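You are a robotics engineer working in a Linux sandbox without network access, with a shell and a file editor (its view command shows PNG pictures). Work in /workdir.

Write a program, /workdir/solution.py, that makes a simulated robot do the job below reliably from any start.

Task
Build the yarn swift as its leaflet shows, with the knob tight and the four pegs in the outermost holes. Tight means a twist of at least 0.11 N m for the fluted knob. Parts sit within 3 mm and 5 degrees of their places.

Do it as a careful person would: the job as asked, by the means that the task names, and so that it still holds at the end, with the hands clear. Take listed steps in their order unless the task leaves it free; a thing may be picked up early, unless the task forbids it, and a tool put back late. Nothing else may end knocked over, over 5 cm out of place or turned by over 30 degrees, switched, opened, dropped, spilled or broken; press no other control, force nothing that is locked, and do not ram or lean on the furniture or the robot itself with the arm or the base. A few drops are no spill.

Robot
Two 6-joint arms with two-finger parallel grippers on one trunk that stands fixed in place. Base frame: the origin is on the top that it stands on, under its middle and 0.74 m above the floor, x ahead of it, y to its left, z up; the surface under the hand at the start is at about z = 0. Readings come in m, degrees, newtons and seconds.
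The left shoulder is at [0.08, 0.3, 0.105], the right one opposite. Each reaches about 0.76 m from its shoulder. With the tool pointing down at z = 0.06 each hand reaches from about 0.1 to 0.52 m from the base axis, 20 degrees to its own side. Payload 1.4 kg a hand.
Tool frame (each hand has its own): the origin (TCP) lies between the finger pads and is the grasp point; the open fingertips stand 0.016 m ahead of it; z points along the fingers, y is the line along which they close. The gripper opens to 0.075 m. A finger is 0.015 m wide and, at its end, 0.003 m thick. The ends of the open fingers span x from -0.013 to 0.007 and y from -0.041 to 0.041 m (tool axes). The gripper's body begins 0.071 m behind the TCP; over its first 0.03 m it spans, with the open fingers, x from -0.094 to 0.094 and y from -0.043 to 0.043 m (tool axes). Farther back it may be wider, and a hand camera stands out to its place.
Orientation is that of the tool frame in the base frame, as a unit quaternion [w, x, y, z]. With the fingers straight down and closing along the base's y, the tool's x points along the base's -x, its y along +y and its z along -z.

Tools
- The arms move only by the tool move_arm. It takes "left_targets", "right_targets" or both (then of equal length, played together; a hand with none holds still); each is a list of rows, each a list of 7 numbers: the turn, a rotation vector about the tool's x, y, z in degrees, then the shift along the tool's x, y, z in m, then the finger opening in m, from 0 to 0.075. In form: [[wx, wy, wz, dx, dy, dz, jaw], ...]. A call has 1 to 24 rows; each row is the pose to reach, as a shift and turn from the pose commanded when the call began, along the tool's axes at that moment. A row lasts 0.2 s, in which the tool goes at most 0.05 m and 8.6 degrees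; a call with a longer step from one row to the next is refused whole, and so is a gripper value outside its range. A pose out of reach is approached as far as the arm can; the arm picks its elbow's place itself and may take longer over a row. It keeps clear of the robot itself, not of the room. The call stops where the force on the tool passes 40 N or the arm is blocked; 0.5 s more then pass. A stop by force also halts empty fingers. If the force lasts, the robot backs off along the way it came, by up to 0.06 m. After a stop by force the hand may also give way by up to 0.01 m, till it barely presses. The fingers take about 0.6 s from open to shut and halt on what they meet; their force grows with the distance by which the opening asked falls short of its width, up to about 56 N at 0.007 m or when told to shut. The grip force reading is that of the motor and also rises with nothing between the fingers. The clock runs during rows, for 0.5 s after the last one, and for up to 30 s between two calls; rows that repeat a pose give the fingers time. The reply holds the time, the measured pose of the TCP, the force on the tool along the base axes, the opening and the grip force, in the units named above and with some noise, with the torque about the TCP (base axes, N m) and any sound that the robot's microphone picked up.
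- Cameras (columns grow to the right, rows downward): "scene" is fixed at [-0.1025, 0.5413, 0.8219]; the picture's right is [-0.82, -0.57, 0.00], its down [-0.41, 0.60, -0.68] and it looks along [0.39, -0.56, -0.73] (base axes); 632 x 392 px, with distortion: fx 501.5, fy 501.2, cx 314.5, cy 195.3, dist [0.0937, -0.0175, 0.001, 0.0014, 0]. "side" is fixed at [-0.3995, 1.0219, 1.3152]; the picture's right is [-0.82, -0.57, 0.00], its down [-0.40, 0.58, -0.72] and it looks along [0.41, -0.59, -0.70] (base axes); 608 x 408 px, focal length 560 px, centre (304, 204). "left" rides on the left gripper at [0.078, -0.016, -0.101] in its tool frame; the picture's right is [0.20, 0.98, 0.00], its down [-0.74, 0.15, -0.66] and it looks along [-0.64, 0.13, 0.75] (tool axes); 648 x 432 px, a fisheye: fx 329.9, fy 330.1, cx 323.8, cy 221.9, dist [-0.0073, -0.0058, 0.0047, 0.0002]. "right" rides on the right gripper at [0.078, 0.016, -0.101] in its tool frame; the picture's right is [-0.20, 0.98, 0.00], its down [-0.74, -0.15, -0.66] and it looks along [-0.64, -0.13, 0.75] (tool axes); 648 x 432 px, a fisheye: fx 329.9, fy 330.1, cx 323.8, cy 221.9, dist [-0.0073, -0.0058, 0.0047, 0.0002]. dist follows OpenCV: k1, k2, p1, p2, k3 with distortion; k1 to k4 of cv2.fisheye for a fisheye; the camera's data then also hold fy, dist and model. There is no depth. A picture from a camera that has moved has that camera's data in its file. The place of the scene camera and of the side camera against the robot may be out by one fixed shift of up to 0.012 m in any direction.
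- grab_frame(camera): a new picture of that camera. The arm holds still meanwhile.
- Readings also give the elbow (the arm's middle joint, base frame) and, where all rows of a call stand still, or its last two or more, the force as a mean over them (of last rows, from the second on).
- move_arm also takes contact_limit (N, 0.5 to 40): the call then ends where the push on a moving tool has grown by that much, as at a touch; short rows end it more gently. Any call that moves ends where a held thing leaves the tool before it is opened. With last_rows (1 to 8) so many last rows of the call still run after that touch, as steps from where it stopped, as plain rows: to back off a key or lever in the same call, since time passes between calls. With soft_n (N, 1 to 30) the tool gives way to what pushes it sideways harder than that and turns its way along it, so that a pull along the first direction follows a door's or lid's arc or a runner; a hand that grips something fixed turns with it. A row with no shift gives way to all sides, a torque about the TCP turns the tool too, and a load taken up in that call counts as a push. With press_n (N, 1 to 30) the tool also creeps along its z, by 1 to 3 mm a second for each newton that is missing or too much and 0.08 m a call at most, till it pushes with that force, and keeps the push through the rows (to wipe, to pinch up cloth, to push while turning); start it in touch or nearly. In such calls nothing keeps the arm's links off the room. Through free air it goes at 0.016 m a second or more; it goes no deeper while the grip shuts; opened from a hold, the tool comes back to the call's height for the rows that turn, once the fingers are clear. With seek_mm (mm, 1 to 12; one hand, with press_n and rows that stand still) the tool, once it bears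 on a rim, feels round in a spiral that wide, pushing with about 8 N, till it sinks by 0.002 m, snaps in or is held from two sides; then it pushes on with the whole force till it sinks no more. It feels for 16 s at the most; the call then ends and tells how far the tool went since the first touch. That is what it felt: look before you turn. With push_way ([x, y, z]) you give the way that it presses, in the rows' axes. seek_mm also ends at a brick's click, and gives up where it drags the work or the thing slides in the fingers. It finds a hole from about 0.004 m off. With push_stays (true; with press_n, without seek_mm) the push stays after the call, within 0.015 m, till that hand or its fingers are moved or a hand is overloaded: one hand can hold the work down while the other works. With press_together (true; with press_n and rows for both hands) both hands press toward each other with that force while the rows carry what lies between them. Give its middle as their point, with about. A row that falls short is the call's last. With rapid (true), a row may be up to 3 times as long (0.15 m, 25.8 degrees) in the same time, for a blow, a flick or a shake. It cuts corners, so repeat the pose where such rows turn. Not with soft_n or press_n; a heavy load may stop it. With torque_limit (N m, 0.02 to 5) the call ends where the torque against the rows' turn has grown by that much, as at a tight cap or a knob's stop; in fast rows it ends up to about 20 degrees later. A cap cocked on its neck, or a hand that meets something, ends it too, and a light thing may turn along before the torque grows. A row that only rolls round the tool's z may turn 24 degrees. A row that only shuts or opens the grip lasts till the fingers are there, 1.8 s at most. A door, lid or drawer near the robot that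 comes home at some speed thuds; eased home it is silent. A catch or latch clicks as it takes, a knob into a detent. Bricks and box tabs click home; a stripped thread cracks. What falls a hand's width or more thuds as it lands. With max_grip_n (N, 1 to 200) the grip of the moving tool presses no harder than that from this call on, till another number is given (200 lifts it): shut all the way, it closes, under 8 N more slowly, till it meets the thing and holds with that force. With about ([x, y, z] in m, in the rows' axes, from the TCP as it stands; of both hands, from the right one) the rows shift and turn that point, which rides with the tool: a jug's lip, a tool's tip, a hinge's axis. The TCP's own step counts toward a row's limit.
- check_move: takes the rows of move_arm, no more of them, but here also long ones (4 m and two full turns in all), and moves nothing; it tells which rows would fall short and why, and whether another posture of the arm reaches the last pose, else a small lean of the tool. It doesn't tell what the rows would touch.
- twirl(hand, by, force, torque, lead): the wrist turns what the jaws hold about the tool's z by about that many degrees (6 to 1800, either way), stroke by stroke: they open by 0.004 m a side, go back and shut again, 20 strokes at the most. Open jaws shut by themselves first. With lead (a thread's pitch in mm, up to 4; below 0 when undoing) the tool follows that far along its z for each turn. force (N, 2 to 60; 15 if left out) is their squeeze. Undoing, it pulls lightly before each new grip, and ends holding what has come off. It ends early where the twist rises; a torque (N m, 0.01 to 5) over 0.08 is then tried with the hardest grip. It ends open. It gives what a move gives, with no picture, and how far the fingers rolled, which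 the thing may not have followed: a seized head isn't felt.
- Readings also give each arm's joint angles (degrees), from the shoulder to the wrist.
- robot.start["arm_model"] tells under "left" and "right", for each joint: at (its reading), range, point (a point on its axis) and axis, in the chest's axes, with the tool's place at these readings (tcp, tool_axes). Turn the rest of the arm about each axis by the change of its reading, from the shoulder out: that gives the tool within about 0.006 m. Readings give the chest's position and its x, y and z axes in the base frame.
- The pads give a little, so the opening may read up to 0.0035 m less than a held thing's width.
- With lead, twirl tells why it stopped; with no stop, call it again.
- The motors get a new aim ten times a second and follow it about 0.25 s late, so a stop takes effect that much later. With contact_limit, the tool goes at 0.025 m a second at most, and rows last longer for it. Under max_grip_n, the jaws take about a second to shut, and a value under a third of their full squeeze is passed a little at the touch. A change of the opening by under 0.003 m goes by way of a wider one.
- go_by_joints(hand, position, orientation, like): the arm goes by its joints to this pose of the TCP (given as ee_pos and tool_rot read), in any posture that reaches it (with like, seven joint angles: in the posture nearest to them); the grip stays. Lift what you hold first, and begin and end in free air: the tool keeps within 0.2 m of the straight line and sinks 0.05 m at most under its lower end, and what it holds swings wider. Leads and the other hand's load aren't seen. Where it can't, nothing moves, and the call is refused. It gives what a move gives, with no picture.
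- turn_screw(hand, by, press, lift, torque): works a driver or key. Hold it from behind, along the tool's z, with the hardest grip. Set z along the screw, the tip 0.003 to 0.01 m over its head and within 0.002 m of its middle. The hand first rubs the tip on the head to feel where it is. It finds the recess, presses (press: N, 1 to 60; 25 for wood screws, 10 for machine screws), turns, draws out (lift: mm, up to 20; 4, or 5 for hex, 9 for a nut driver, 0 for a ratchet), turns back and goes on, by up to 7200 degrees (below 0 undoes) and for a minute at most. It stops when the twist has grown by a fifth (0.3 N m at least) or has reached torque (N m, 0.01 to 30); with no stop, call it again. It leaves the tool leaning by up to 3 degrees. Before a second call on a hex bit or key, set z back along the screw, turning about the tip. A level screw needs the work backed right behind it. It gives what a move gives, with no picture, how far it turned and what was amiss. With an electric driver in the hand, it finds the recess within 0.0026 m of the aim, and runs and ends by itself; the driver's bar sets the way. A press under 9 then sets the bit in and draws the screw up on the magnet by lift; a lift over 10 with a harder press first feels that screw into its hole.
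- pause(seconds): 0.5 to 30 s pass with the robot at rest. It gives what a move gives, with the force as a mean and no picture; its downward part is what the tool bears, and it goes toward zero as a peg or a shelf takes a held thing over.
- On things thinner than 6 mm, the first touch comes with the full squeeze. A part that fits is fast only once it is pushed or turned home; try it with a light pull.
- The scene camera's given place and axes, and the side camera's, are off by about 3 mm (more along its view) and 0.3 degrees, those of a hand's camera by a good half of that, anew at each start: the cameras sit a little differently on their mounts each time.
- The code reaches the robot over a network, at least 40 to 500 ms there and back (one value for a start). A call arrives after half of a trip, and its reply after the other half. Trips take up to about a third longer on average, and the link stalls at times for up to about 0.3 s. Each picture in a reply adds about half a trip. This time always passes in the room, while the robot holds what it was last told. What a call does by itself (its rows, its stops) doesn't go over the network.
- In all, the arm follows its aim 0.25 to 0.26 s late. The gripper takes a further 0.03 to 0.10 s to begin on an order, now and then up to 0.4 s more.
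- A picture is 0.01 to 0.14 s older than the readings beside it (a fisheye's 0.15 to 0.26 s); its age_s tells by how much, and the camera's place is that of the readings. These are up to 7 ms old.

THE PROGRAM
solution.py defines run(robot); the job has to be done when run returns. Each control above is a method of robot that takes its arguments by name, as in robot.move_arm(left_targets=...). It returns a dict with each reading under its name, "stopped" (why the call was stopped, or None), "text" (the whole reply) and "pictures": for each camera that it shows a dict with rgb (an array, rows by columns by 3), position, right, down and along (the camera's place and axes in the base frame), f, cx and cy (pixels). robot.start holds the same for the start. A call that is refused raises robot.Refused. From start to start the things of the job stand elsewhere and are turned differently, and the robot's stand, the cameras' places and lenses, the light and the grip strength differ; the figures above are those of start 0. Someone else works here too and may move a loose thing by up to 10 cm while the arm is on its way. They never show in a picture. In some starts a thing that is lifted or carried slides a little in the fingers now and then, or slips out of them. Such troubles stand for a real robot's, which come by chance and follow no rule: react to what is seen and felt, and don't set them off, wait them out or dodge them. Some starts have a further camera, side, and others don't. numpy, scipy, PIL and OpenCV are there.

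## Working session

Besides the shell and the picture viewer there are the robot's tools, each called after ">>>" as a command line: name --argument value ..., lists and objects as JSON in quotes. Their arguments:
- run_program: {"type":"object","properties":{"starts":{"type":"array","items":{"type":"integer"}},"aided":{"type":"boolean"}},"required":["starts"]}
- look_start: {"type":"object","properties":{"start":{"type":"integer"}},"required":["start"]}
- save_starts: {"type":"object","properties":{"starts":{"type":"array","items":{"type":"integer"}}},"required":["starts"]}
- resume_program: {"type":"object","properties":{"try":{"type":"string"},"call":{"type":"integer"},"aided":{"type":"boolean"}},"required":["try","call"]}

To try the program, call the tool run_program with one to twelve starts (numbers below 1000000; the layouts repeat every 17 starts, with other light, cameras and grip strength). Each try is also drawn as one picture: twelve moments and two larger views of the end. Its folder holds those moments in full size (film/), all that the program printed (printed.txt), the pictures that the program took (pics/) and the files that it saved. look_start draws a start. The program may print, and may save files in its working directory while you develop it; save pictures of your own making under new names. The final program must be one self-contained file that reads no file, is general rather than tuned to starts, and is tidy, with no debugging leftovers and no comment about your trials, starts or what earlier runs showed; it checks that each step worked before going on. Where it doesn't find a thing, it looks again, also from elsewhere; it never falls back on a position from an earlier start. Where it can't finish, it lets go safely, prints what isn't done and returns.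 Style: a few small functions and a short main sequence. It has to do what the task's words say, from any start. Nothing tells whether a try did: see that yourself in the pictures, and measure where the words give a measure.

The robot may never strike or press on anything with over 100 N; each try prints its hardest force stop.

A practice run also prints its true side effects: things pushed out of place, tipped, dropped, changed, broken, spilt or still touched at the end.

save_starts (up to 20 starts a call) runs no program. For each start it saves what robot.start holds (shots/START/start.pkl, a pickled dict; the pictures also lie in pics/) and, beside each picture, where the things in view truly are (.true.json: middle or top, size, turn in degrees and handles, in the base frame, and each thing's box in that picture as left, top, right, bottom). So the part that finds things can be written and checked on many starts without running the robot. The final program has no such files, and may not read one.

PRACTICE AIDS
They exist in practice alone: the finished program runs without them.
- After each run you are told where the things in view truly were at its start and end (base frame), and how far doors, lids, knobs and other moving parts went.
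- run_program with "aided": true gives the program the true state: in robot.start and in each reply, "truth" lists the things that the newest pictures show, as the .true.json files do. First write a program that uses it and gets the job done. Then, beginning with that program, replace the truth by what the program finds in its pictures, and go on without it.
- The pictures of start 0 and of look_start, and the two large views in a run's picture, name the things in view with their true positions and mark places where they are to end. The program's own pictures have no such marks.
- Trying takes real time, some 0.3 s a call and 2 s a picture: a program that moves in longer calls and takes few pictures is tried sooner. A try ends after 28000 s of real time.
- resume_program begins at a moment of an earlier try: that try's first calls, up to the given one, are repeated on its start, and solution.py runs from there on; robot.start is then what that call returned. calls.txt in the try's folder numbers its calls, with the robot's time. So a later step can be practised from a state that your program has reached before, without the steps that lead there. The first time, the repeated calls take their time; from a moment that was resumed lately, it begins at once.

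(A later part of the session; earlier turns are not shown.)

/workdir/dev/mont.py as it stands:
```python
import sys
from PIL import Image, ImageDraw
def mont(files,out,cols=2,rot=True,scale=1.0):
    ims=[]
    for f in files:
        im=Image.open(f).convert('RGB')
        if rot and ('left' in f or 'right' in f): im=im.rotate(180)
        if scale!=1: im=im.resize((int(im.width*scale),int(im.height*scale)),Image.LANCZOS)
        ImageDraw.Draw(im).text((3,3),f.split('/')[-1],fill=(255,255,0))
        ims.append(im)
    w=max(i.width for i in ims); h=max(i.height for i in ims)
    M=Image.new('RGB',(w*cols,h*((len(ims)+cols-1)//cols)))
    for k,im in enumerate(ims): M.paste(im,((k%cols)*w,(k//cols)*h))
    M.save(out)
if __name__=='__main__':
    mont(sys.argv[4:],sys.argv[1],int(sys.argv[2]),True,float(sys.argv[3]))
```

```bash
cd /workdir; cat > dev/base.py <<'EOF'
import numpy as np, cv2, pickle, os, time
from scipy.spatial.transform import Rotation as Rot
np.set_printoptions(precision=4,suppress=True,linewidth=200)

def quat(q): return Rot.from_quat([q[1],q[2],q[3],q[0]]).as_matrix()
DOWN=np.diag([-1.,1,-1])
def Rz(a):
    c,s=np.cos(np.radians(a)),np.sin(np.radians(a)); return np.array([[c,-s,0],[s,c,0],[0,0,1]])
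def Ry(a):
    c,s=np.cos(np.radians(a)),np.sin(np.radians(a)); return np.array([[c,0,s],[0,1,0],[-s,0,c]])
def Rx(a):
    c,s=np.cos(np.radians(a)),np.sin(np.radians(a)); return np.array([[1,0,0],[0,c,-s],[0,s,c]])
SIDE={'left':1,'right':-1}
def fk(name,a,links=False):
    p=np.array([0.06,0.3*SIDE[name],0.105]); R=Rz(a[0]); P=[p];A=[R[:,2]]
    p=p+R@[0.02,0,0]; R=R@Ry(a[1]); P.append(p);A.append(R[:,1])
    p=p+R@[0,0,0.264]; R=R@Ry(a[2]-90); P.append(p);A.append(R[:,1])
    p=p+R@[0.245,0,0.06]; R=R@Ry(a[3]-90); P.append(p);A.append(R[:,1])
    p=p+R@[0,0,-0.074]; P.append(p);A.append(R[:,0]); R=R@Rx(a[4])@DOWN@Rz(a[5]); P.append(p);A.append(R[:,2])
    p=p+R@[0.044,0,0.1662]
    return (p,R,np.array(P),np.array(A)) if links else (p,R)
def ik(name,p,R):
    W=p-R@[0.044,0,0.1662]-[0.06,0.3*SIDE[name],0.105]
    yaw=np.degrees(np.arctan2(W[1],W[0])); M=Rz(-yaw)@R; z=M[:,2]
    b=np.degrees(np.arcsin(np.clip(z[1],-1,1))); pitch=np.degrees(np.arctan2(-z[0],-z[2]))
    C=(Ry(pitch)@Rx(b)@DOWN).T@M; c=np.degrees(np.arctan2(C[1,0],C[0,0]))
    v=np.array([np.hypot(W[0],W[1])-0.02,0,W[2]])+Ry(pitch)@[0,0,0.074]
    d=np.hypot(v[0],v[2]); L1,L2=0.264,np.hypot(0.245,0.06)
    cs=(d*d-L1*L1-L2*L2)/(2*L1*L2)
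    if abs(cs)>1: return None
    e=np.arccos(cs); sh=np.degrees(np.arctan2(v[0],v[2])-np.arctan2(L2*np.sin(e),L1+L2*np.cos(e)))
    el=np.degrees(e+np.arctan2(0.06,0.245))
    return np.array([yaw,sh,el,pitch+180-sh-el,b,c])
LO=np.array([-148,-88,2,-88,-88,-118.]);HI=np.array([148,118,175,88,88,118.])
def margin(a): return -99 if a is None else min((a-LO).min(),(HI-a).min())
def joints(name,q):
    s=SIDE[name]; return np.array([-s*q[0],q[1],q[3],q[4],s*(q[5]-90),-s*q[6]])
LOG=[]
class Hand:
    def __init__(s,robot,name):
        s.robot,s.name=robot,name
        s.take(robot.start); s.cp,s.cR=s.p.copy(),s.R.copy(); s.jaw=0.075
    def take(s,r):
        s.r=r; s.p=np.array(r[s.name+'_ee_pos']); s.R=quat(r[s.name+'_tool_rot'])
        s.f=np.array(r[s.name+'_wrist_force']); s.w=r[s.name+'_gripper_width']; s.q=joints(s.name,r[s.name+'_joint angles'])
    def go(s,p=None,R=None,jaw=None,step=0.035,turn=7,hold=0,joint=False,quiet=False,**kw):
        p=s.cp if p is None else np.array(p,float); R=s.cR if R is None else R
        if jaw is not None: s.jaw=jaw
        d=p-s.cp; w=Rot.from_matrix(s.cR.T@R).as_rotvec(degrees=True)
        n=max(1,int(np.ceil(max(np.linalg.norm(d)/step,np.linalg.norm(w)/turn))))
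        if joint:
            a0,a1=ik(s.name,s.cp,s.cR),ik(s.name,p,R)
            while True:
                path=[fk(s.name,a0+(a1-a0)*i/n) for i in range(n+1)]
                if all(np.linalg.norm(u[0]-v[0])<step and Rot.from_matrix(u[1].T@v[1]).magnitude()<np.radians(turn) for u,v in zip(path,path[1:])): break
                n+=1
            path=path[1:]
        else: path=[(s.cp+d*(i+1)/n,s.cR@Rot.from_rotvec(w*(i+1)/n,degrees=True).as_matrix()) for i in range(n)]
        m=min(margin(ik(s.name,*x)) for x in path)
        if m<0: print('UNREACHABLE',p,m,ik(s.name,p,R)); return None
        path+=[path[-1]]*hold
        while path:
            part,path=path[:24],path[24:]
            rows=[[float(x) for x in [*Rot.from_matrix(s.cR.T@b).as_rotvec(degrees=True),*(s.cR.T@(a-s.cp)),s.jaw]] for a,b in part]
            r=s.robot.move_arm(**{s.name+'_targets':rows},**kw)
            s.cp,s.cR=part[-1]
            s.take(r)
            LOG.append(('move',s.name,r,s.cp.copy(),s.cR.copy()))
            extra=[(k,v) for k,v in r.items() if k not in s.robot.start and k not in ('truth',) and 'joints allow' not in k]
            if r['stopped']: s.cp,s.cR=s.p.copy(),s.R.copy(); break
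        if not quiet: print(s.name,'t',r['time_s'],'cmd',s.cp.round(4),'err',((s.p-s.cp)*1000).round(1),'dq',(ik(s.name,s.p,s.R)-ik(s.name,s.cp,s.cR)).round(2),'f',s.f,'w',s.w,'q',s.q,r['stopped'],extra)
        return r
def snap(robot,cam,tag=''):
    r=robot.grab_frame(camera=cam)
    LOG.append((tag,cam,r))
    return r
def dump(): pickle.dump(LOG,open('log.pkl','wb'))
def truth(r,name): return [t for t in r['truth'] if t['name']==name]
EOF
python3 - <<'EOF'
import sys; sys.path.insert(0,'/workdir/dev')
from base import *
for s in (0,4,5,15):
  d=pickle.load(open(f'/workdir/shots/{s}/start.pkl','rb'))
  for n in SIDE:
    a=joints(n,d['arm_model'][n]['at']); p,R=fk(n,a)
    print(a,p-d[n+'_ee_pos'],Rot.from_matrix(R.T@quat(d[n+'_tool_rot'])).as_rotvec(degrees=True),ik(n,p,R)-a)
    c=d['pictures'][n]; C=np.array([c['right'],c['down'],c['along']]).T
    print('   cam',R.T@(c['position']-p),(R.T@C).T.ravel())
# max height by radius and tilt
for tilt in (0,5,10,20,30,45):
    print(tilt,[ (r,max([z for z in np.arange(-0.05,0.5,0.005) if margin(ik('left',np.array([0.06+r,0.3,z]),Ry(-tilt)@DOWN))>=0],default=-1).__round__(3).__float__()) for r in (0.1,0.15,0.2,0.25,0.3,0.35,0.4,0.45,0.5,0.55,0.6,0.65)])
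EOF
```

```text
[-0.34 25.59 77.69 77.74 -0.21 -0.34] [-0.     -0.0001  0.    ] [0.0252 0.0101 0.0021] [-0. -0.  0. -0. -0. -0.]
   cam [ 0.0771 -0.0156 -0.101 ] [ 0.204   0.979  -0.0012 -0.7385  0.153  -0.6567 -0.6427  0.1349  0.7542]
[ 0.4  26.45 73.65 81.66  0.36  0.24] [ 0.0002 -0.0001  0.    ] [ 0.0074  0.0716 -0.0744] [ 0.  0. -0.  0. -0.  0.]
   cam [ 0.0772  0.0155 -0.1007] [-0.2019  0.9795 -0.0011 -0.739  -0.1531 -0.6562 -0.6428 -0.1317  0.7546]
[62.12 21.24 82.04 76.5   0.11 62.01] [-0.0001 -0.0001  0.0001] [ 0.0167  0.0059 -0.0044] [ 0.  0. -0.  0.  0.  0.]
   cam [ 0.0779 -0.0166 -0.1014] [ 0.2026  0.9792 -0.0011 -0.7388  0.1521 -0.6566 -0.6428  0.1339  0.7543]
[ 0.35 26.23 73.35 81.99  0.23  0.35] [-0.0001 -0.0001 -0.0001] [-0.0087  0.0328 -0.0032] [ 0.  0.  0. -0.  0.  0.]
   cam [ 0.078   0.0168 -0.1007] [-0.2033  0.9791 -0.0007 -0.7388 -0.1538 -0.6562 -0.6426 -0.1328  0.7546]
[ -0.49 -21.   110.68  62.14   0.13  -0.45] [-0.      0.0001  0.0001] [ 0.0097 -0.0591 -0.0098] [ 0.  0.  0. -0. -0.  0.]
   cam [ 0.077  -0.0155 -0.101 ] [ 0.2024  0.9793  0.0008 -0.7391  0.1533 -0.6558 -0.6423  0.1322  0.755 ]
[ 0.41 26.17 70.97 84.35  0.25  0.33] [0.0002 0.0001 0.0001] [ 0.0117 -0.0019 -0.0377] [ 0.  0. -0.  0.  0.  0.]
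   cam [ 0.0773  0.0153 -0.1008] [-0.2041  0.9789  0.001  -0.7388 -0.1533 -0.6562 -0.6423 -0.1346  0.7545]
[ 51.24   3.27 103.39  72.81   0.44  51.38] [0.0001 0.     0.    ] [ 0.0012 -0.012  -0.0234] [ 0.  0.  0. -0. -0.  0.]
   cam [ 0.0781 -0.0165 -0.1012] [ 0.2025  0.9793  0.0002 -0.7387  0.1529 -0.6565 -0.6429  0.1327  0.7544]
[ 0.38 26.27 73.65 81.73  0.25  0.35] [ 0.      0.     -0.0001] [0.0099 0.0671 0.0267] [-0. -0.  0.  0. -0. -0.]
   cam [ 0.0778  0.0167 -0.1008] [-0.203   0.9792  0.0005 -0.7385 -0.1528 -0.6567 -0.6429 -0.1337  0.7541]
0 [(0.1, 0.145), (0.15, 0.165), (0.2, 0.175), (0.25, 0.175), (0.3, 0.165), (0.35, 0.145), (0.4, 0.11), (0.45, 0.05), (0.5, -1.0), (0.55, -1.0), (0.6, -1.0), (0.65, -1.0)]
5 [(0.1, 0.155), (0.15, 0.18), (0.2, 0.195), (0.25, 0.195), (0.3, 0.19), (0.35, 0.17), (0.4, 0.14), (0.45, 0.09), (0.5, -0.025), (0.55, -1.0), (0.6, -1.0), (0.65, -1.0)]
10 [(0.1, 0.165), (0.15, 0.195), (0.2, 0.21), (0.25, 0.215), (0.3, 0.21), (0.35, 0.195), (0.4, 0.17), (0.45, 0.125), (0.5, 0.045), (0.55, -1.0), (0.6, -1.0), (0.65, -1.0)]
20 [(0.1, 0.19), (0.15, 0.225), (0.2, 0.25), (0.25, 0.255), (0.3, 0.255), (0.35, 0.25), (0.4, 0.225), (0.45, 0.19), (0.5, 0.135), (0.55, 0.025), (0.6, -1.0), (0.65, -1.0)]
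30 [(0.1, 0.225), (0.15, 0.265), (0.2, 0.29), (0.25, 0.3), (0.3, 0.305), (0.35, 0.3), (0.4, 0.28), (0.45, 0.25), (0.5, 0.2), (0.55, 0.13), (0.6, 0.01), (0.65, -1.0)]
45 [(0.1, 0.29), (0.15, 0.33), (0.2, 0.36), (0.25, 0.37), (0.3, 0.375), (0.35, 0.37), (0.4, 0.355), (0.45, 0.33), (0.5, 0.29), (0.55, 0.24), (0.6, 0.17), (0.65, 0.06)]
```

```bash
cd /workdir; cat dev/base.py > solution.py; cat >> solution.py <<'EOF'
def pose(name,p,tilt=0,roll=0,side=0):
    yaw=np.degrees(np.arctan2(p[1]-0.3*SIDE[name],p[0]-0.06))
    return np.array(p),Rz(yaw)@Ry(-tilt)@Rx(side)@DOWN@Rz(roll)
def run(robot):
    R=Hand(robot,'right'); L=Hand(robot,'left')
    def look(H,p,tilt=0,roll=0,side=0):
        if H.go(*pose(H.name,p,tilt,roll,side),hold=1,joint=True): snap(robot,H.name,'look')
    look(R,[0.33,-0.25,0.14])
    # small steps
    for ax in range(3):
        for sg in (1,1,1,1,1,1,-1,-1,-1,-1,-1,-1,-1,-1):
            d=np.zeros(3); d[ax]=0.0015*sg
            R.go(R.cp+d,hold=1)
    look(R,[0.25,-0.2,0.16])
    look(R,[0.22,-0.12,0.16])
    look(R,[0.22,-0.07,0.14])
    look(R,[0.25,-0.03,0.13])
    look(R,[0.25,-0.03,0.13],20)
    look(R,[0.25,-0.03,0.13],0,60)
    look(R,[0.25,-0.03,0.13],0,-60)
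    look(R,[0.22,-0.09,0.12],0)
    look(R,[0.19,-0.11,0.06],10)
    look(R,[0.19,-0.11,0.12],10)
    look(R,[0.278,-0.169,0.12],0)
    look(R,[0.278,-0.169,0.05],0)
    look(R,[0.362,-0.205,0.06],0)
    look(R,[0.362,-0.205,0.03],0)
    look(R,[0.362,-0.205,0.06],0)
    look(R,[0.346,-0.355,0.07],0)
    look(R,[0.346,-0.355,0.05],0)
    look(R,[0.30,-0.355,0.04],30)
    look(R,[0.30,-0.3,0.1],0)
    look(R,[0.42,-0.19,0.05],15)
    look(R,[0.45,-0.35,0.05],0)
    look(R,[0.38,-0.3,0.14],10)
    look(L,[0.40,0.36,0.10],0)
    look(L,[0.40,0.36,0.06],0)
    look(L,[0.24,0.36,0.06],0)
    look(L,[0.24,0.36,0.16],0)
    look(L,[0.40,0.36,0.10],0,60)
    look(L,[0.40,0.36,0.10],0,-60)
    look(L,[0.33,0.27,0.12],0,70)
    look(L,[0.33,0.25,0.06],0,80)
    look(L,[0.33,0.30,0.18],20,0)
    snap(robot,'scene');snap(robot,'side')
    dump()
EOF
```

```text
(no output)
```

>>> run_program --starts '[7]' --aided true

```text
start 7: the program ran to its end; ended at 108 s after 108 calls; force stops 0; side effects: none; picture: runs/003_start7/film.png
truly, at the start (base frame, m): swift foot middle [0.265, -0.014, 0.045], turned -67.0 degrees; thick spacer middle [0.278, -0.169, 0.011], turned -12.0 degrees; nylon washer middle [0.362, -0.205, 0.004], turned 21.0 degrees; lower swift arm middle [0.408, 0.359, 0.01], turned 4.0 degrees; upper swift arm middle [0.459, -0.185, 0.01], turned -88.0 degrees; swift peg middle [0.255, 0.175, 0.072], turned -93.0 degrees; swift peg middle [0.3, 0.172, 0.072], turned -93.0 degrees; swift peg middle [0.345, 0.17, 0.072], turned -93.0 degrees; swift peg middle [0.39, 0.167, 0.072], turned -93.0 degrees; fluted knob middle [0.346, -0.355, 0.013], turned -147.0 degrees; peg block middle [0.323, 0.171, 0.012], turned -93.0 degrees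; tulip bloom middle [0.4, 0.45, 0.02], turned -90.0 degrees; tulip bloom middle [0.3, 0.45, 0.02], turned -90.0 degrees; tulip bloom middle [0.35, 0.525, 0.02], turned -90.0 degrees; tulip bloom middle [0.45, 0.525, 0.02], turned -90.0 degrees; tulip bloom middle [0.25, 0.525, 0.02], turned -90.0 degrees
truly, at the end (base frame, m): swift foot middle [0.265, -0.014, 0.045], turned -67.0 degrees; thick spacer middle [0.278, -0.169, 0.011], turned -12.0 degrees; nylon washer middle [0.362, -0.205, 0.004], turned 21.0 degrees; lower swift arm middle [0.408, 0.359, 0.01], turned 4.0 degrees; upper swift arm middle [0.459, -0.185, 0.01], turned -88.0 degrees; swift peg middle [0.255, 0.175, 0.072], turned -93.0 degrees; swift peg middle [0.3, 0.172, 0.072], turned -93.0 degrees; swift peg middle [0.345, 0.17, 0.072], turned -93.0 degrees; swift peg middle [0.39, 0.167, 0.072], turned -94.0 degrees; fluted knob middle [0.346, -0.355, 0.013], turned -147.0 degrees; peg block middle [0.323, 0.171, 0.012], turned -93.0 degrees; tulip bloom middle [0.3, 0.45, 0.02], turned -90.0 degrees; tulip bloom middle [0.4, 0.45, 0.02], turned -90.0 degrees; tulip bloom middle [0.35, 0.525, 0.02], turned -90.0 degrees; tulip bloom middle [0.25, 0.525, 0.02], turned -90.0 degrees; tulip bloom middle [0.45, 0.525, 0.02], turned -90.0 degrees
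[ 0.346 -0.355  0.05 ] err [ 0.7 -0.4  2.7] dq [ 0.05 -0.23 -0.39  0.36 -0.21  0.08] f [-0.6 -0.3  0.1] w 0.075 q [-10.8  15.7 103.3  60.7  -0.2   0.1] None []
right t 75.9 cmd [ 0.3   -0.355  0.04 ] err [ 0.   0.1 -0.4] dq [ 0.13  0.15 -0.03  0.01 -0.16  0.02] f [3.7 0.3 1.3] w 0.075 q [-12.8 -20.9 143.6  27.4  -0.   -0.1] None []
right t 77.8 cmd [ 0.3 -0.3  0.1] err [-0.2 -0.8 -0.1] dq [-0.2  -0.15  0.16 -0.13  0.    0.03] f [-0.1 -0.3 -1.1] w 0.075 q [ -0.2   2.8 107.5  69.6  -0.    0.1] None []
right t 80.0 cmd [ 0.42 -0.19  0.05] err [-1.4 -0.8  1. ] dq [-0.1  -0.38  0.29  0.1   0.1  -0.02] f [-1.5 -0.6  0. ] w 0.075 q [16.9 19.9 97.3 47.8  0.1  0. ] None []
right t 81.9 cmd [ 0.45 -0.35  0.05] err [ 0.1 -0.8  2.3] dq [-0.07 -0.38  0.05 -0.02 -0.09 -0.04] f [ 4.5 -0.4  2.3] w 0.075 q [-7.4 38.6 69.4 71.7 -0.1  0. ] None []
right t 83.6 cmd [ 0.38 -0.3   0.14] err [ 0.7 -1.   0.1] dq [-0.25  0.28 -0.36  0.21  0.14 -0.01] f [ 0.9 -0.7  0. ] w 0.075 q [-0.2 11.2 87.9 71.   0.1  0. ] None []
left t 85.0 cmd [0.4  0.36 0.1 ] err [-0.6  0.2  1.3] dq [ 0.12 -0.23  0.03  0.11 -0.24  0.37] f [-1.2 -0.1  0.1] w 0.075 q [10.1 26.  77.9 75.9 -0.2  0.3] None []
left t 86.3 cmd [0.4  0.36 0.06] err [0.9 0.6 2.6] dq [ 0.11 -0.19 -0.37  0.23 -0.15  0.25] f [ 1.2  1.1 -0.2] w 0.075 q [10.1 26.8 85.5 67.4 -0.2  0.3] None []
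left t 88.2 cmd [0.24 0.36 0.06] err [-0.1  0.5  0.8] dq [-0.04  0.41 -0.47  0.51  0.08  0.56] f [1.4 0.9 0.3] w 0.075 q [ 18.3  -6.1 125.2  61.2   0.1   0.5] None []
left t 89.7 cmd [0.24 0.36 0.16] err [-0.2  0.  -2.5] dq [-0.07  0.39  0.34 -0.16  0.09  0.06] f [ 0.4  0.2 -0.9] w 0.075 q [ 18.3  -7.5 104.3  83.8   0.1  -0. ] None []
left t 92.6 cmd [0.4  0.36 0.1 ] err [0.2 0.1 0.2] dq [ 0.04 -0.16  0.15 -0.24 -0.01 -0.26] f [0.7 0.8 0.7] w 0.075 q [ 4.1 21.5 84.5 73.8  0.  53.8] None []
left t 97.2 cmd [0.4  0.36 0.1 ] err [-0.1 -1.  -0.8] dq [-0.21 -0.01  0.19 -0.14  0.11  0.  ] f [1.6 0.2 0.9] w 0.075 q [ 15.7  21.6  84.6  73.8   0.1 -54.1] None []
left t 102.3 cmd [0.33 0.27 0.12] err [ 0.8 -0.4 -0.9] dq [-0.07  0.42 -0.22  0.01  0.09 -0.31] f [0.9 0.6 0.4] w 0.075 q [-14.6   4.2 101.7  74.3   0.1  61.5] None []
left t 103.8 cmd [0.33 0.25 0.06] err [-1.3 -6.9 17.5] dq [ 0.69 -1.89 -2.63  3.17 -3.48 -0.25] f [ 2.1  1.3 14.5] w 0.075 q [-18.6   3.  111.9  63.8  -3.5  71. ] None []
left t 107.5 cmd [0.33 0.3  0.18] err [-0.2 -1.3 -1.8] dq [-0.32  0.16  0.24 -0.09  0.03  0.15] f [-0.3 -0.3 -0.2] w 0.075 q [-0.3 -7.9 99.6 68.6  0.   0.2] None []
```

```bash
cd /workdir; head -52 runs/003_start7/printed.txt | cut -c1-150; ls runs/003_start7/pics/*.png | xargs -n1 basename | tr '\n' ' '; F=($(ls runs/003_start7/pics/*.png | tail -n +5)); python3 dev/mont.py pics/m.png 3 0.8 ${F[@]:0:12};  python3 dev/mont.py pics/m2.png 3 0.8 ${F[@]:12:20}
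```

```text
right t 1.4 cmd [ 0.33 -0.25  0.14] err [ 1.3 -0.5  0.1] dq [-0.13  0.48 -0.55  0.3   0.02 -0.2 ] f [1.3 0.3 2. ] w 0.075 q [10.4 10.7 89.5 80.  -0.  
right t 2.5 cmd [ 0.3315 -0.25    0.14  ] err [-0.3 -0.8 -0. ] dq [-0.15  0.22 -0.2   0.32  0.03 -0.1 ] f [-6.3 -1.2 -3.7] w 0.075 q [10.3 10.7 89.5 8
right t 3.5 cmd [ 0.333 -0.25   0.14 ] err [-0.5 -0.1  0.9] dq [ 0.    0.   -0.19  0.3   0.01 -0.06] f [-0.7 -0.2 -1. ] w 0.075 q [10.4 10.9 89.1 80.2
right t 4.5 cmd [ 0.3345 -0.25    0.14  ] err [-1.1 -0.  -0. ] dq [ 0.03 -0.03  0.08  0.18  0.02 -0.03] f [-0.9 -0.2 -1.1] w 0.075 q [10.4 11.2 88.9 8
right t 5.5 cmd [ 0.336 -0.25   0.14 ] err [-0.5  0.4  0.1] dq [ 0.08  0.12 -0.13  0.24  0.02  0.02] f [-1.4 -0.1 -1.3] w 0.075 q [10.4 11.6 88.4 80.1
right t 6.5 cmd [ 0.3375 -0.25    0.14  ] err [-0.   0.1  0.3] dq [ 0.03  0.01 -0.08  0.07 -0.   -0.04] f [-2.7  0.5 -0.9] w 0.075 q [10.3 11.9 87.9 8
right t 7.5 cmd [ 0.339 -0.25   0.14 ] err [-0.7  0.2  0.2] dq [ 0.06 -0.04  0.02  0.13  0.01 -0.  ] f [-1.3  0.2 -0.7] w 0.075 q [10.3 12.1 87.8 80.2
right t 8.5 cmd [ 0.3375 -0.25    0.14  ] err [ 0.9 -0.   0.5] dq [-0.02  0.21 -0.37  0.16 -0.   -0.08] f [0.8 0.6 1.2] w 0.075 q [10.2 12.1 87.7 80.2
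right t 9.5 cmd [ 0.336 -0.25   0.14 ] err [ 0.8  0.4 -1.2] dq [ 0.04  0.49 -0.27  0.11  0.03 -0.03] f [1.2 0.7 0.7] w 0.075 q [10.3 12.  88.2 80.1 -0
right t 10.7 cmd [ 0.3345 -0.25    0.14  ] err [ 0.8 -0.1 -0.8] dq [-0.05  0.48 -0.34  0.2   0.03 -0.11] f [1.4 0.4 0.8] w 0.075 q [10.3 11.7 88.5 80.
right t 11.7 cmd [ 0.333 -0.25   0.14 ] err [ 0.8  0.1 -0.6] dq [ 0.    0.49 -0.39  0.24  0.03 -0.18] f [1.8 0.4 0.4] w 0.075 q [10.4 11.4 88.8 80.1 -
right t 12.7 cmd [ 0.3315 -0.25    0.14  ] err [ 0.5 -0.1 -1.3] dq [-0.05  0.51 -0.23  0.18  0.04 -0.11] f [0.5 0.2 0.9] w 0.075 q [10.4 11.1 89.4 80.
right t 13.7 cmd [ 0.33 -0.25  0.14] err [ 0.4 -0.3 -0.7] dq [-0.08  0.49 -0.34  0.31  0.04 -0.14] f [2.  0.3 0.9] w 0.075 q [10.4 10.6 89.8 80.  -0. 
right t 14.7 cmd [ 0.3285 -0.25    0.14  ] err [ 0.6  0.3 -0.5] dq [ 0.03  0.45 -0.36  0.25  0.03 -0.04] f [ 1.1 -0.8  0.3] w 0.075 q [10.6 10.3 90.1 
right t 15.7 cmd [ 0.327 -0.25   0.14 ] err [ 0.6 -0.1 -1.3] dq [-0.05  0.43 -0.15  0.06  0.03 -0.11] f [ 1.9 -0.4 -0.7] w 0.075 q [10.6 10.  90.6 79.
right t 16.6 cmd [ 0.327  -0.2485  0.14  ] err [ 0.1 -0.3 -1.4] dq [-0.07  0.31  0.02  0.02  0.03 -0.13] f [ 0.9 -0.7  0. ] w 0.075 q [10.8 10.  90.6 
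right t 17.6 cmd [ 0.327 -0.247  0.14 ] err [-0.1 -0.2 -1.1] dq [-0.04  0.27 -0.01  0.08  0.03 -0.1 ] f [ 1.1 -0.3 -0.8] w 0.075 q [11.1 10.  90.6 79.
right t 18.6 cmd [ 0.327  -0.2455  0.14  ] err [-0.2  0.2 -0.8] dq [ 0.03  0.27 -0.08  0.15  0.04 -0.03] f [-1.7 -1.4 -0.9] w 0.075 q [11.4 10.  90.5 
right t 19.6 cmd [ 0.327 -0.244  0.14 ] err [-0.2 -0.  -0.5] dq [ 0.    0.16 -0.03  0.1   0.03 -0.06] f [-0.9 -0.8 -1. ] w 0.075 q [11.7 10.  90.4 79.
right t 20.6 cmd [ 0.327  -0.2425  0.14  ] err [0.5 0.3 0.5] dq [ 0.04  0.13 -0.27  0.14 -0.   -0.02] f [ 1.   0.4 -0.1] w 0.075 q [11.9 10.  90.2 79.
right t 21.6 cmd [ 0.327 -0.241  0.14 ] err [0.2 0.2 0.4] dq [ 0.04  0.06 -0.16  0.1  -0.   -0.03] f [-0.8 -1.4 -0.5] w 0.075 q [12.2 10.  90.2 79.8 -
right t 22.6 cmd [ 0.327  -0.2425  0.14  ] err [0.5 0.8 0.4] dq [ 0.13  0.15 -0.27  0.12 -0.    0.07] f [-0.4 -0.3 -0.4] w 0.075 q [12.  10.  90.2 79.
right t 23.6 cmd [ 0.327 -0.244  0.14 ] err [0.6 1.7 0.4] dq [ 0.27  0.21 -0.34  0.13 -0.    0.32] f [-0.1  0.  -0.2] w 0.075 q [11.9 10.  90.2 79.8 -
right t 24.6 cmd [ 0.327  -0.2455  0.14  ] err [0.9 1.6 0.4] dq [ 0.24  0.27 -0.41  0.14 -0.    0.29] f [-0.6  0.2 -0.5] w 0.075 q [11.6 10.  90.2 79.
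right t 25.6 cmd [ 0.327 -0.247  0.14 ] err [0.8 1.2 0.2] dq [ 0.17  0.33 -0.42  0.2   0.01  0.22] f [1.2 0.1 0.7] w 0.075 q [11.3 10.  90.2 79.8 -0. 
right t 26.6 cmd [ 0.327  -0.2485  0.14  ] err [ 0.9  1.2 -0.1] dq [ 0.17  0.35 -0.37  0.13  0.01  0.22] f [ 2.6  0.8 -0.3] w 0.075 q [11.  10.  90.3 
right t 27.6 cmd [ 0.327 -0.25   0.14 ] err [ 0.9  1.2 -0.5] dq [ 0.16  0.45 -0.38  0.15  0.02  0.22] f [ 1.7  1.2 -0.2] w 0.075 q [10.8 10.  90.4 79.
right t 28.6 cmd [ 0.327  -0.2515  0.14  ] err [ 0.3  0.6 -1.2] dq [ 0.07  0.5  -0.23  0.19  0.04  0.12] f [-3.1  0.2 -2.6] w 0.075 q [10.4 10.  90.6 
right t 29.6 cmd [ 0.327 -0.253  0.14 ] err [ 0.4  1.8 -1.2] dq [ 0.28  0.56 -0.31  0.2   0.04  0.33] f [1.3 0.1 0.3] w 0.075 q [10.3  9.9 90.6 79.8 -
right t 30.6 cmd [ 0.327  -0.253   0.1415] err [ 0.3  0.7 -2.3] dq [ 0.15  0.49  0.03 -0.05 -0.07  0.2 ] f [ 0.5  0.4 -0.1] w 0.075 q [10.2  9.9 90.6 
right t 31.6 cmd [ 0.327 -0.253  0.143] err [ 0.1  0.5 -2.2] dq [ 0.12  0.44  0.07 -0.04 -0.07  0.17] f [ 0.5  0.6 -1.3] w 0.075 q [10.2  9.9 90.2 80.
right t 32.6 cmd [ 0.327  -0.253   0.1445] err [-0.3  0.5 -1.7] dq [ 0.13  0.36  0.05  0.06 -0.07  0.18] f [-0.2  0.5  0.3] w 0.075 q [10.2  9.9 89.8 
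right t 33.6 cmd [ 0.327 -0.253  0.146] err [ 0.9  0.6 -1.5] dq [ 0.06  0.51 -0.2   0.03  0.03  0.11] f [-0.6  0.6 -0.8] w 0.075 q [10.1  9.9 89.4 81.
right t 34.6 cmd [ 0.327  -0.253   0.1475] err [ 0.6  0.5 -1.2] dq [ 0.05  0.44 -0.19  0.09  0.03  0.1 ] f [-1.  -0.2 -1.7] w 0.075 q [10.1  9.9 89.  
right t 35.5 cmd [ 0.327 -0.253  0.149] err [ 0.3  0.6 -1.4] dq [ 0.08  0.38 -0.06  0.03  0.03  0.13] f [-0.9  0.4 -0.7] w 0.075 q [10.1  9.9 88.7 81.
right t 36.5 cmd [ 0.327  -0.253   0.1475] err [ 0.5  1.1 -0. ] dq [ 0.16  0.36 -0.39  0.25  0.02  0.21] f [ 0.6  0.7 -0.6] w 0.075 q [10.2  9.9 88.7 
right t 37.5 cmd [ 0.327 -0.253  0.146] err [-0.   0.8 -0.2] dq [ 0.14  0.34 -0.3   0.3   0.03  0.07] f [ 1.  -0.3  0.7] w 0.075 q [10.2  9.9 89.1 81.
right t 38.6 cmd [ 0.327  -0.253   0.1445] err [-0.1  0.7 -0.1] dq [ 0.12  0.32 -0.29  0.32  0.03  0.06] f [1.5 0.6 0.9] w 0.075 q [10.2  9.9 89.5 81.
right t 39.6 cmd [ 0.327 -0.253  0.143] err [-0.   0.3 -0.2] dq [ 0.05  0.32 -0.27  0.29  0.03 -0.02] f [1.7 1.  0.8] w 0.075 q [10.1  9.9 89.8 80.7 -
right t 40.5 cmd [ 0.327  -0.253   0.1415] err [ 0.1  0.5 -0.6] dq [ 0.08  0.35 -0.21  0.21  0.03  0.02] f [3.  0.3 1.3] w 0.075 q [10.1  9.9 90.3 80.
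right t 41.5 cmd [ 0.327 -0.253  0.14 ] err [-0.3  1.1 -0.8] dq [ 0.19  0.39 -0.19  0.26  0.04  0.13] f [1.9 0.8 0.9] w 0.075 q [10.2  9.9 90.7 79.9 -
right t 42.5 cmd [ 0.327  -0.253   0.1385] err [ 0.5  0.8 -0.7] dq [ 0.1   0.45 -0.31  0.2   0.03  0.16] f [1.7 0.9 1.3] w 0.075 q [10.2  9.9 91.  79.
right t 43.5 cmd [ 0.327 -0.253  0.137] err [ 0.5  0.7 -0.5] dq [ 0.08  0.55 -0.45  0.36  0.04  0.13] f [0.8 0.6 0.7] w 0.075 q [10.2  9.9 91.3 79.2 -
right t 44.9 cmd [ 0.25 -0.2   0.16] err [ 1.6  1.2 -0.1] dq [ 0.02  0.3  -0.29 -0.15  0.08  0.01] f [1.  0.8 1.5] w 0.075 q [27.7 -2.3 98.9 83.2  0.1
right t 46.5 cmd [ 0.22 -0.12  0.16] err [-0.3  0.5 -0.4] dq [ 0.06 -0.01  0.1  -0.13  0.1   0.01] f [-1.6 -2.8 -1.6] w 0.075 q [48.4  3.  93.5 83.3  
right t 47.8 cmd [ 0.22 -0.07  0.14] err [-0.7 -0.7 -0.5] dq [0.02 0.01 0.14 0.1  0.   0.07] f [-1.9 -5.8 -3.2] w 0.075 q [55.2 11.5 88.6 80.2 -0.   0
right t 49.1 cmd [ 0.25 -0.03  0.13] err [-0.8  0.3  0.6] dq [ 0.16 -0.14  0.05 -0.01 -0.05  0.1 ] f [-2.4 -1.2 -2.2] w 0.075 q [55.  22.7 75.9 81.2 -
right t 50.6 cmd [ 0.25 -0.03  0.13] err [ 0.2  0.7 -0.7] dq [ 0.    0.25 -0.13 -0.01  0.02  0.23] f [0.6 2.  0.1] w 0.075 q [54.8  4.  99.4 56.8 -0. 
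right t 53.6 cmd [ 0.25 -0.03  0.13] err [-0.2 -0.4 -0. ] dq [ 0.04 -0.14  0.17 -0.1  -0.09 -0.17] f [-0.8 -0.9 -0.6] w 0.075 q [48.7 18.1 82.4 79.4 -
right t 58.1 cmd [ 0.25 -0.03  0.13] err [ 0.2 -0.3  0.4] dq [-0.06  0.09 -0.21  0.23  0.01  0.05] f [ 0.3  0.  -0.6] w 0.075 q [ 60.9  18.3  82.1  79
right t 60.8 cmd [ 0.22 -0.09  0.12] err [ 0.3  0.2 -1.3] dq [-0.    0.32 -0.02 -0.04 -0.   -0.13] f [2.2 4.  1.5] w 0.075 q [52.7  8.  97.5 74.7 -0. 
right t 62.4 cmd [ 0.19 -0.11  0.06] err [ 1.9 -0.  -0.3] dq [-0.34  0.31 -0.2  -0.06 -0.01 -0.21] f [0.5 1.4 0.4] w 0.075 q [ 55.3  -6.8 125.1  51.7 
000_left.png 000_right.png 000_scene.png 000_side.png 002_right.png 053_right.png 056_right.png 058_right.png 060_right.png 062_right.png 065_right.png 067_right.png 070_right.png 072_right.png 074_right.png 076_right.png 079_right.png 081_right.png 083_right.png 085_right.png 088_right.png 090_right.png 092_right.png 095_right.png 097_right.png 099_right.png 102_right.png 104_left.png 106_left.png 108_left.png 111_left.png 113_left.png 116_left.png 119_left.png 121_left.png 123_left.png 124_scene.png 125_side.png 
```

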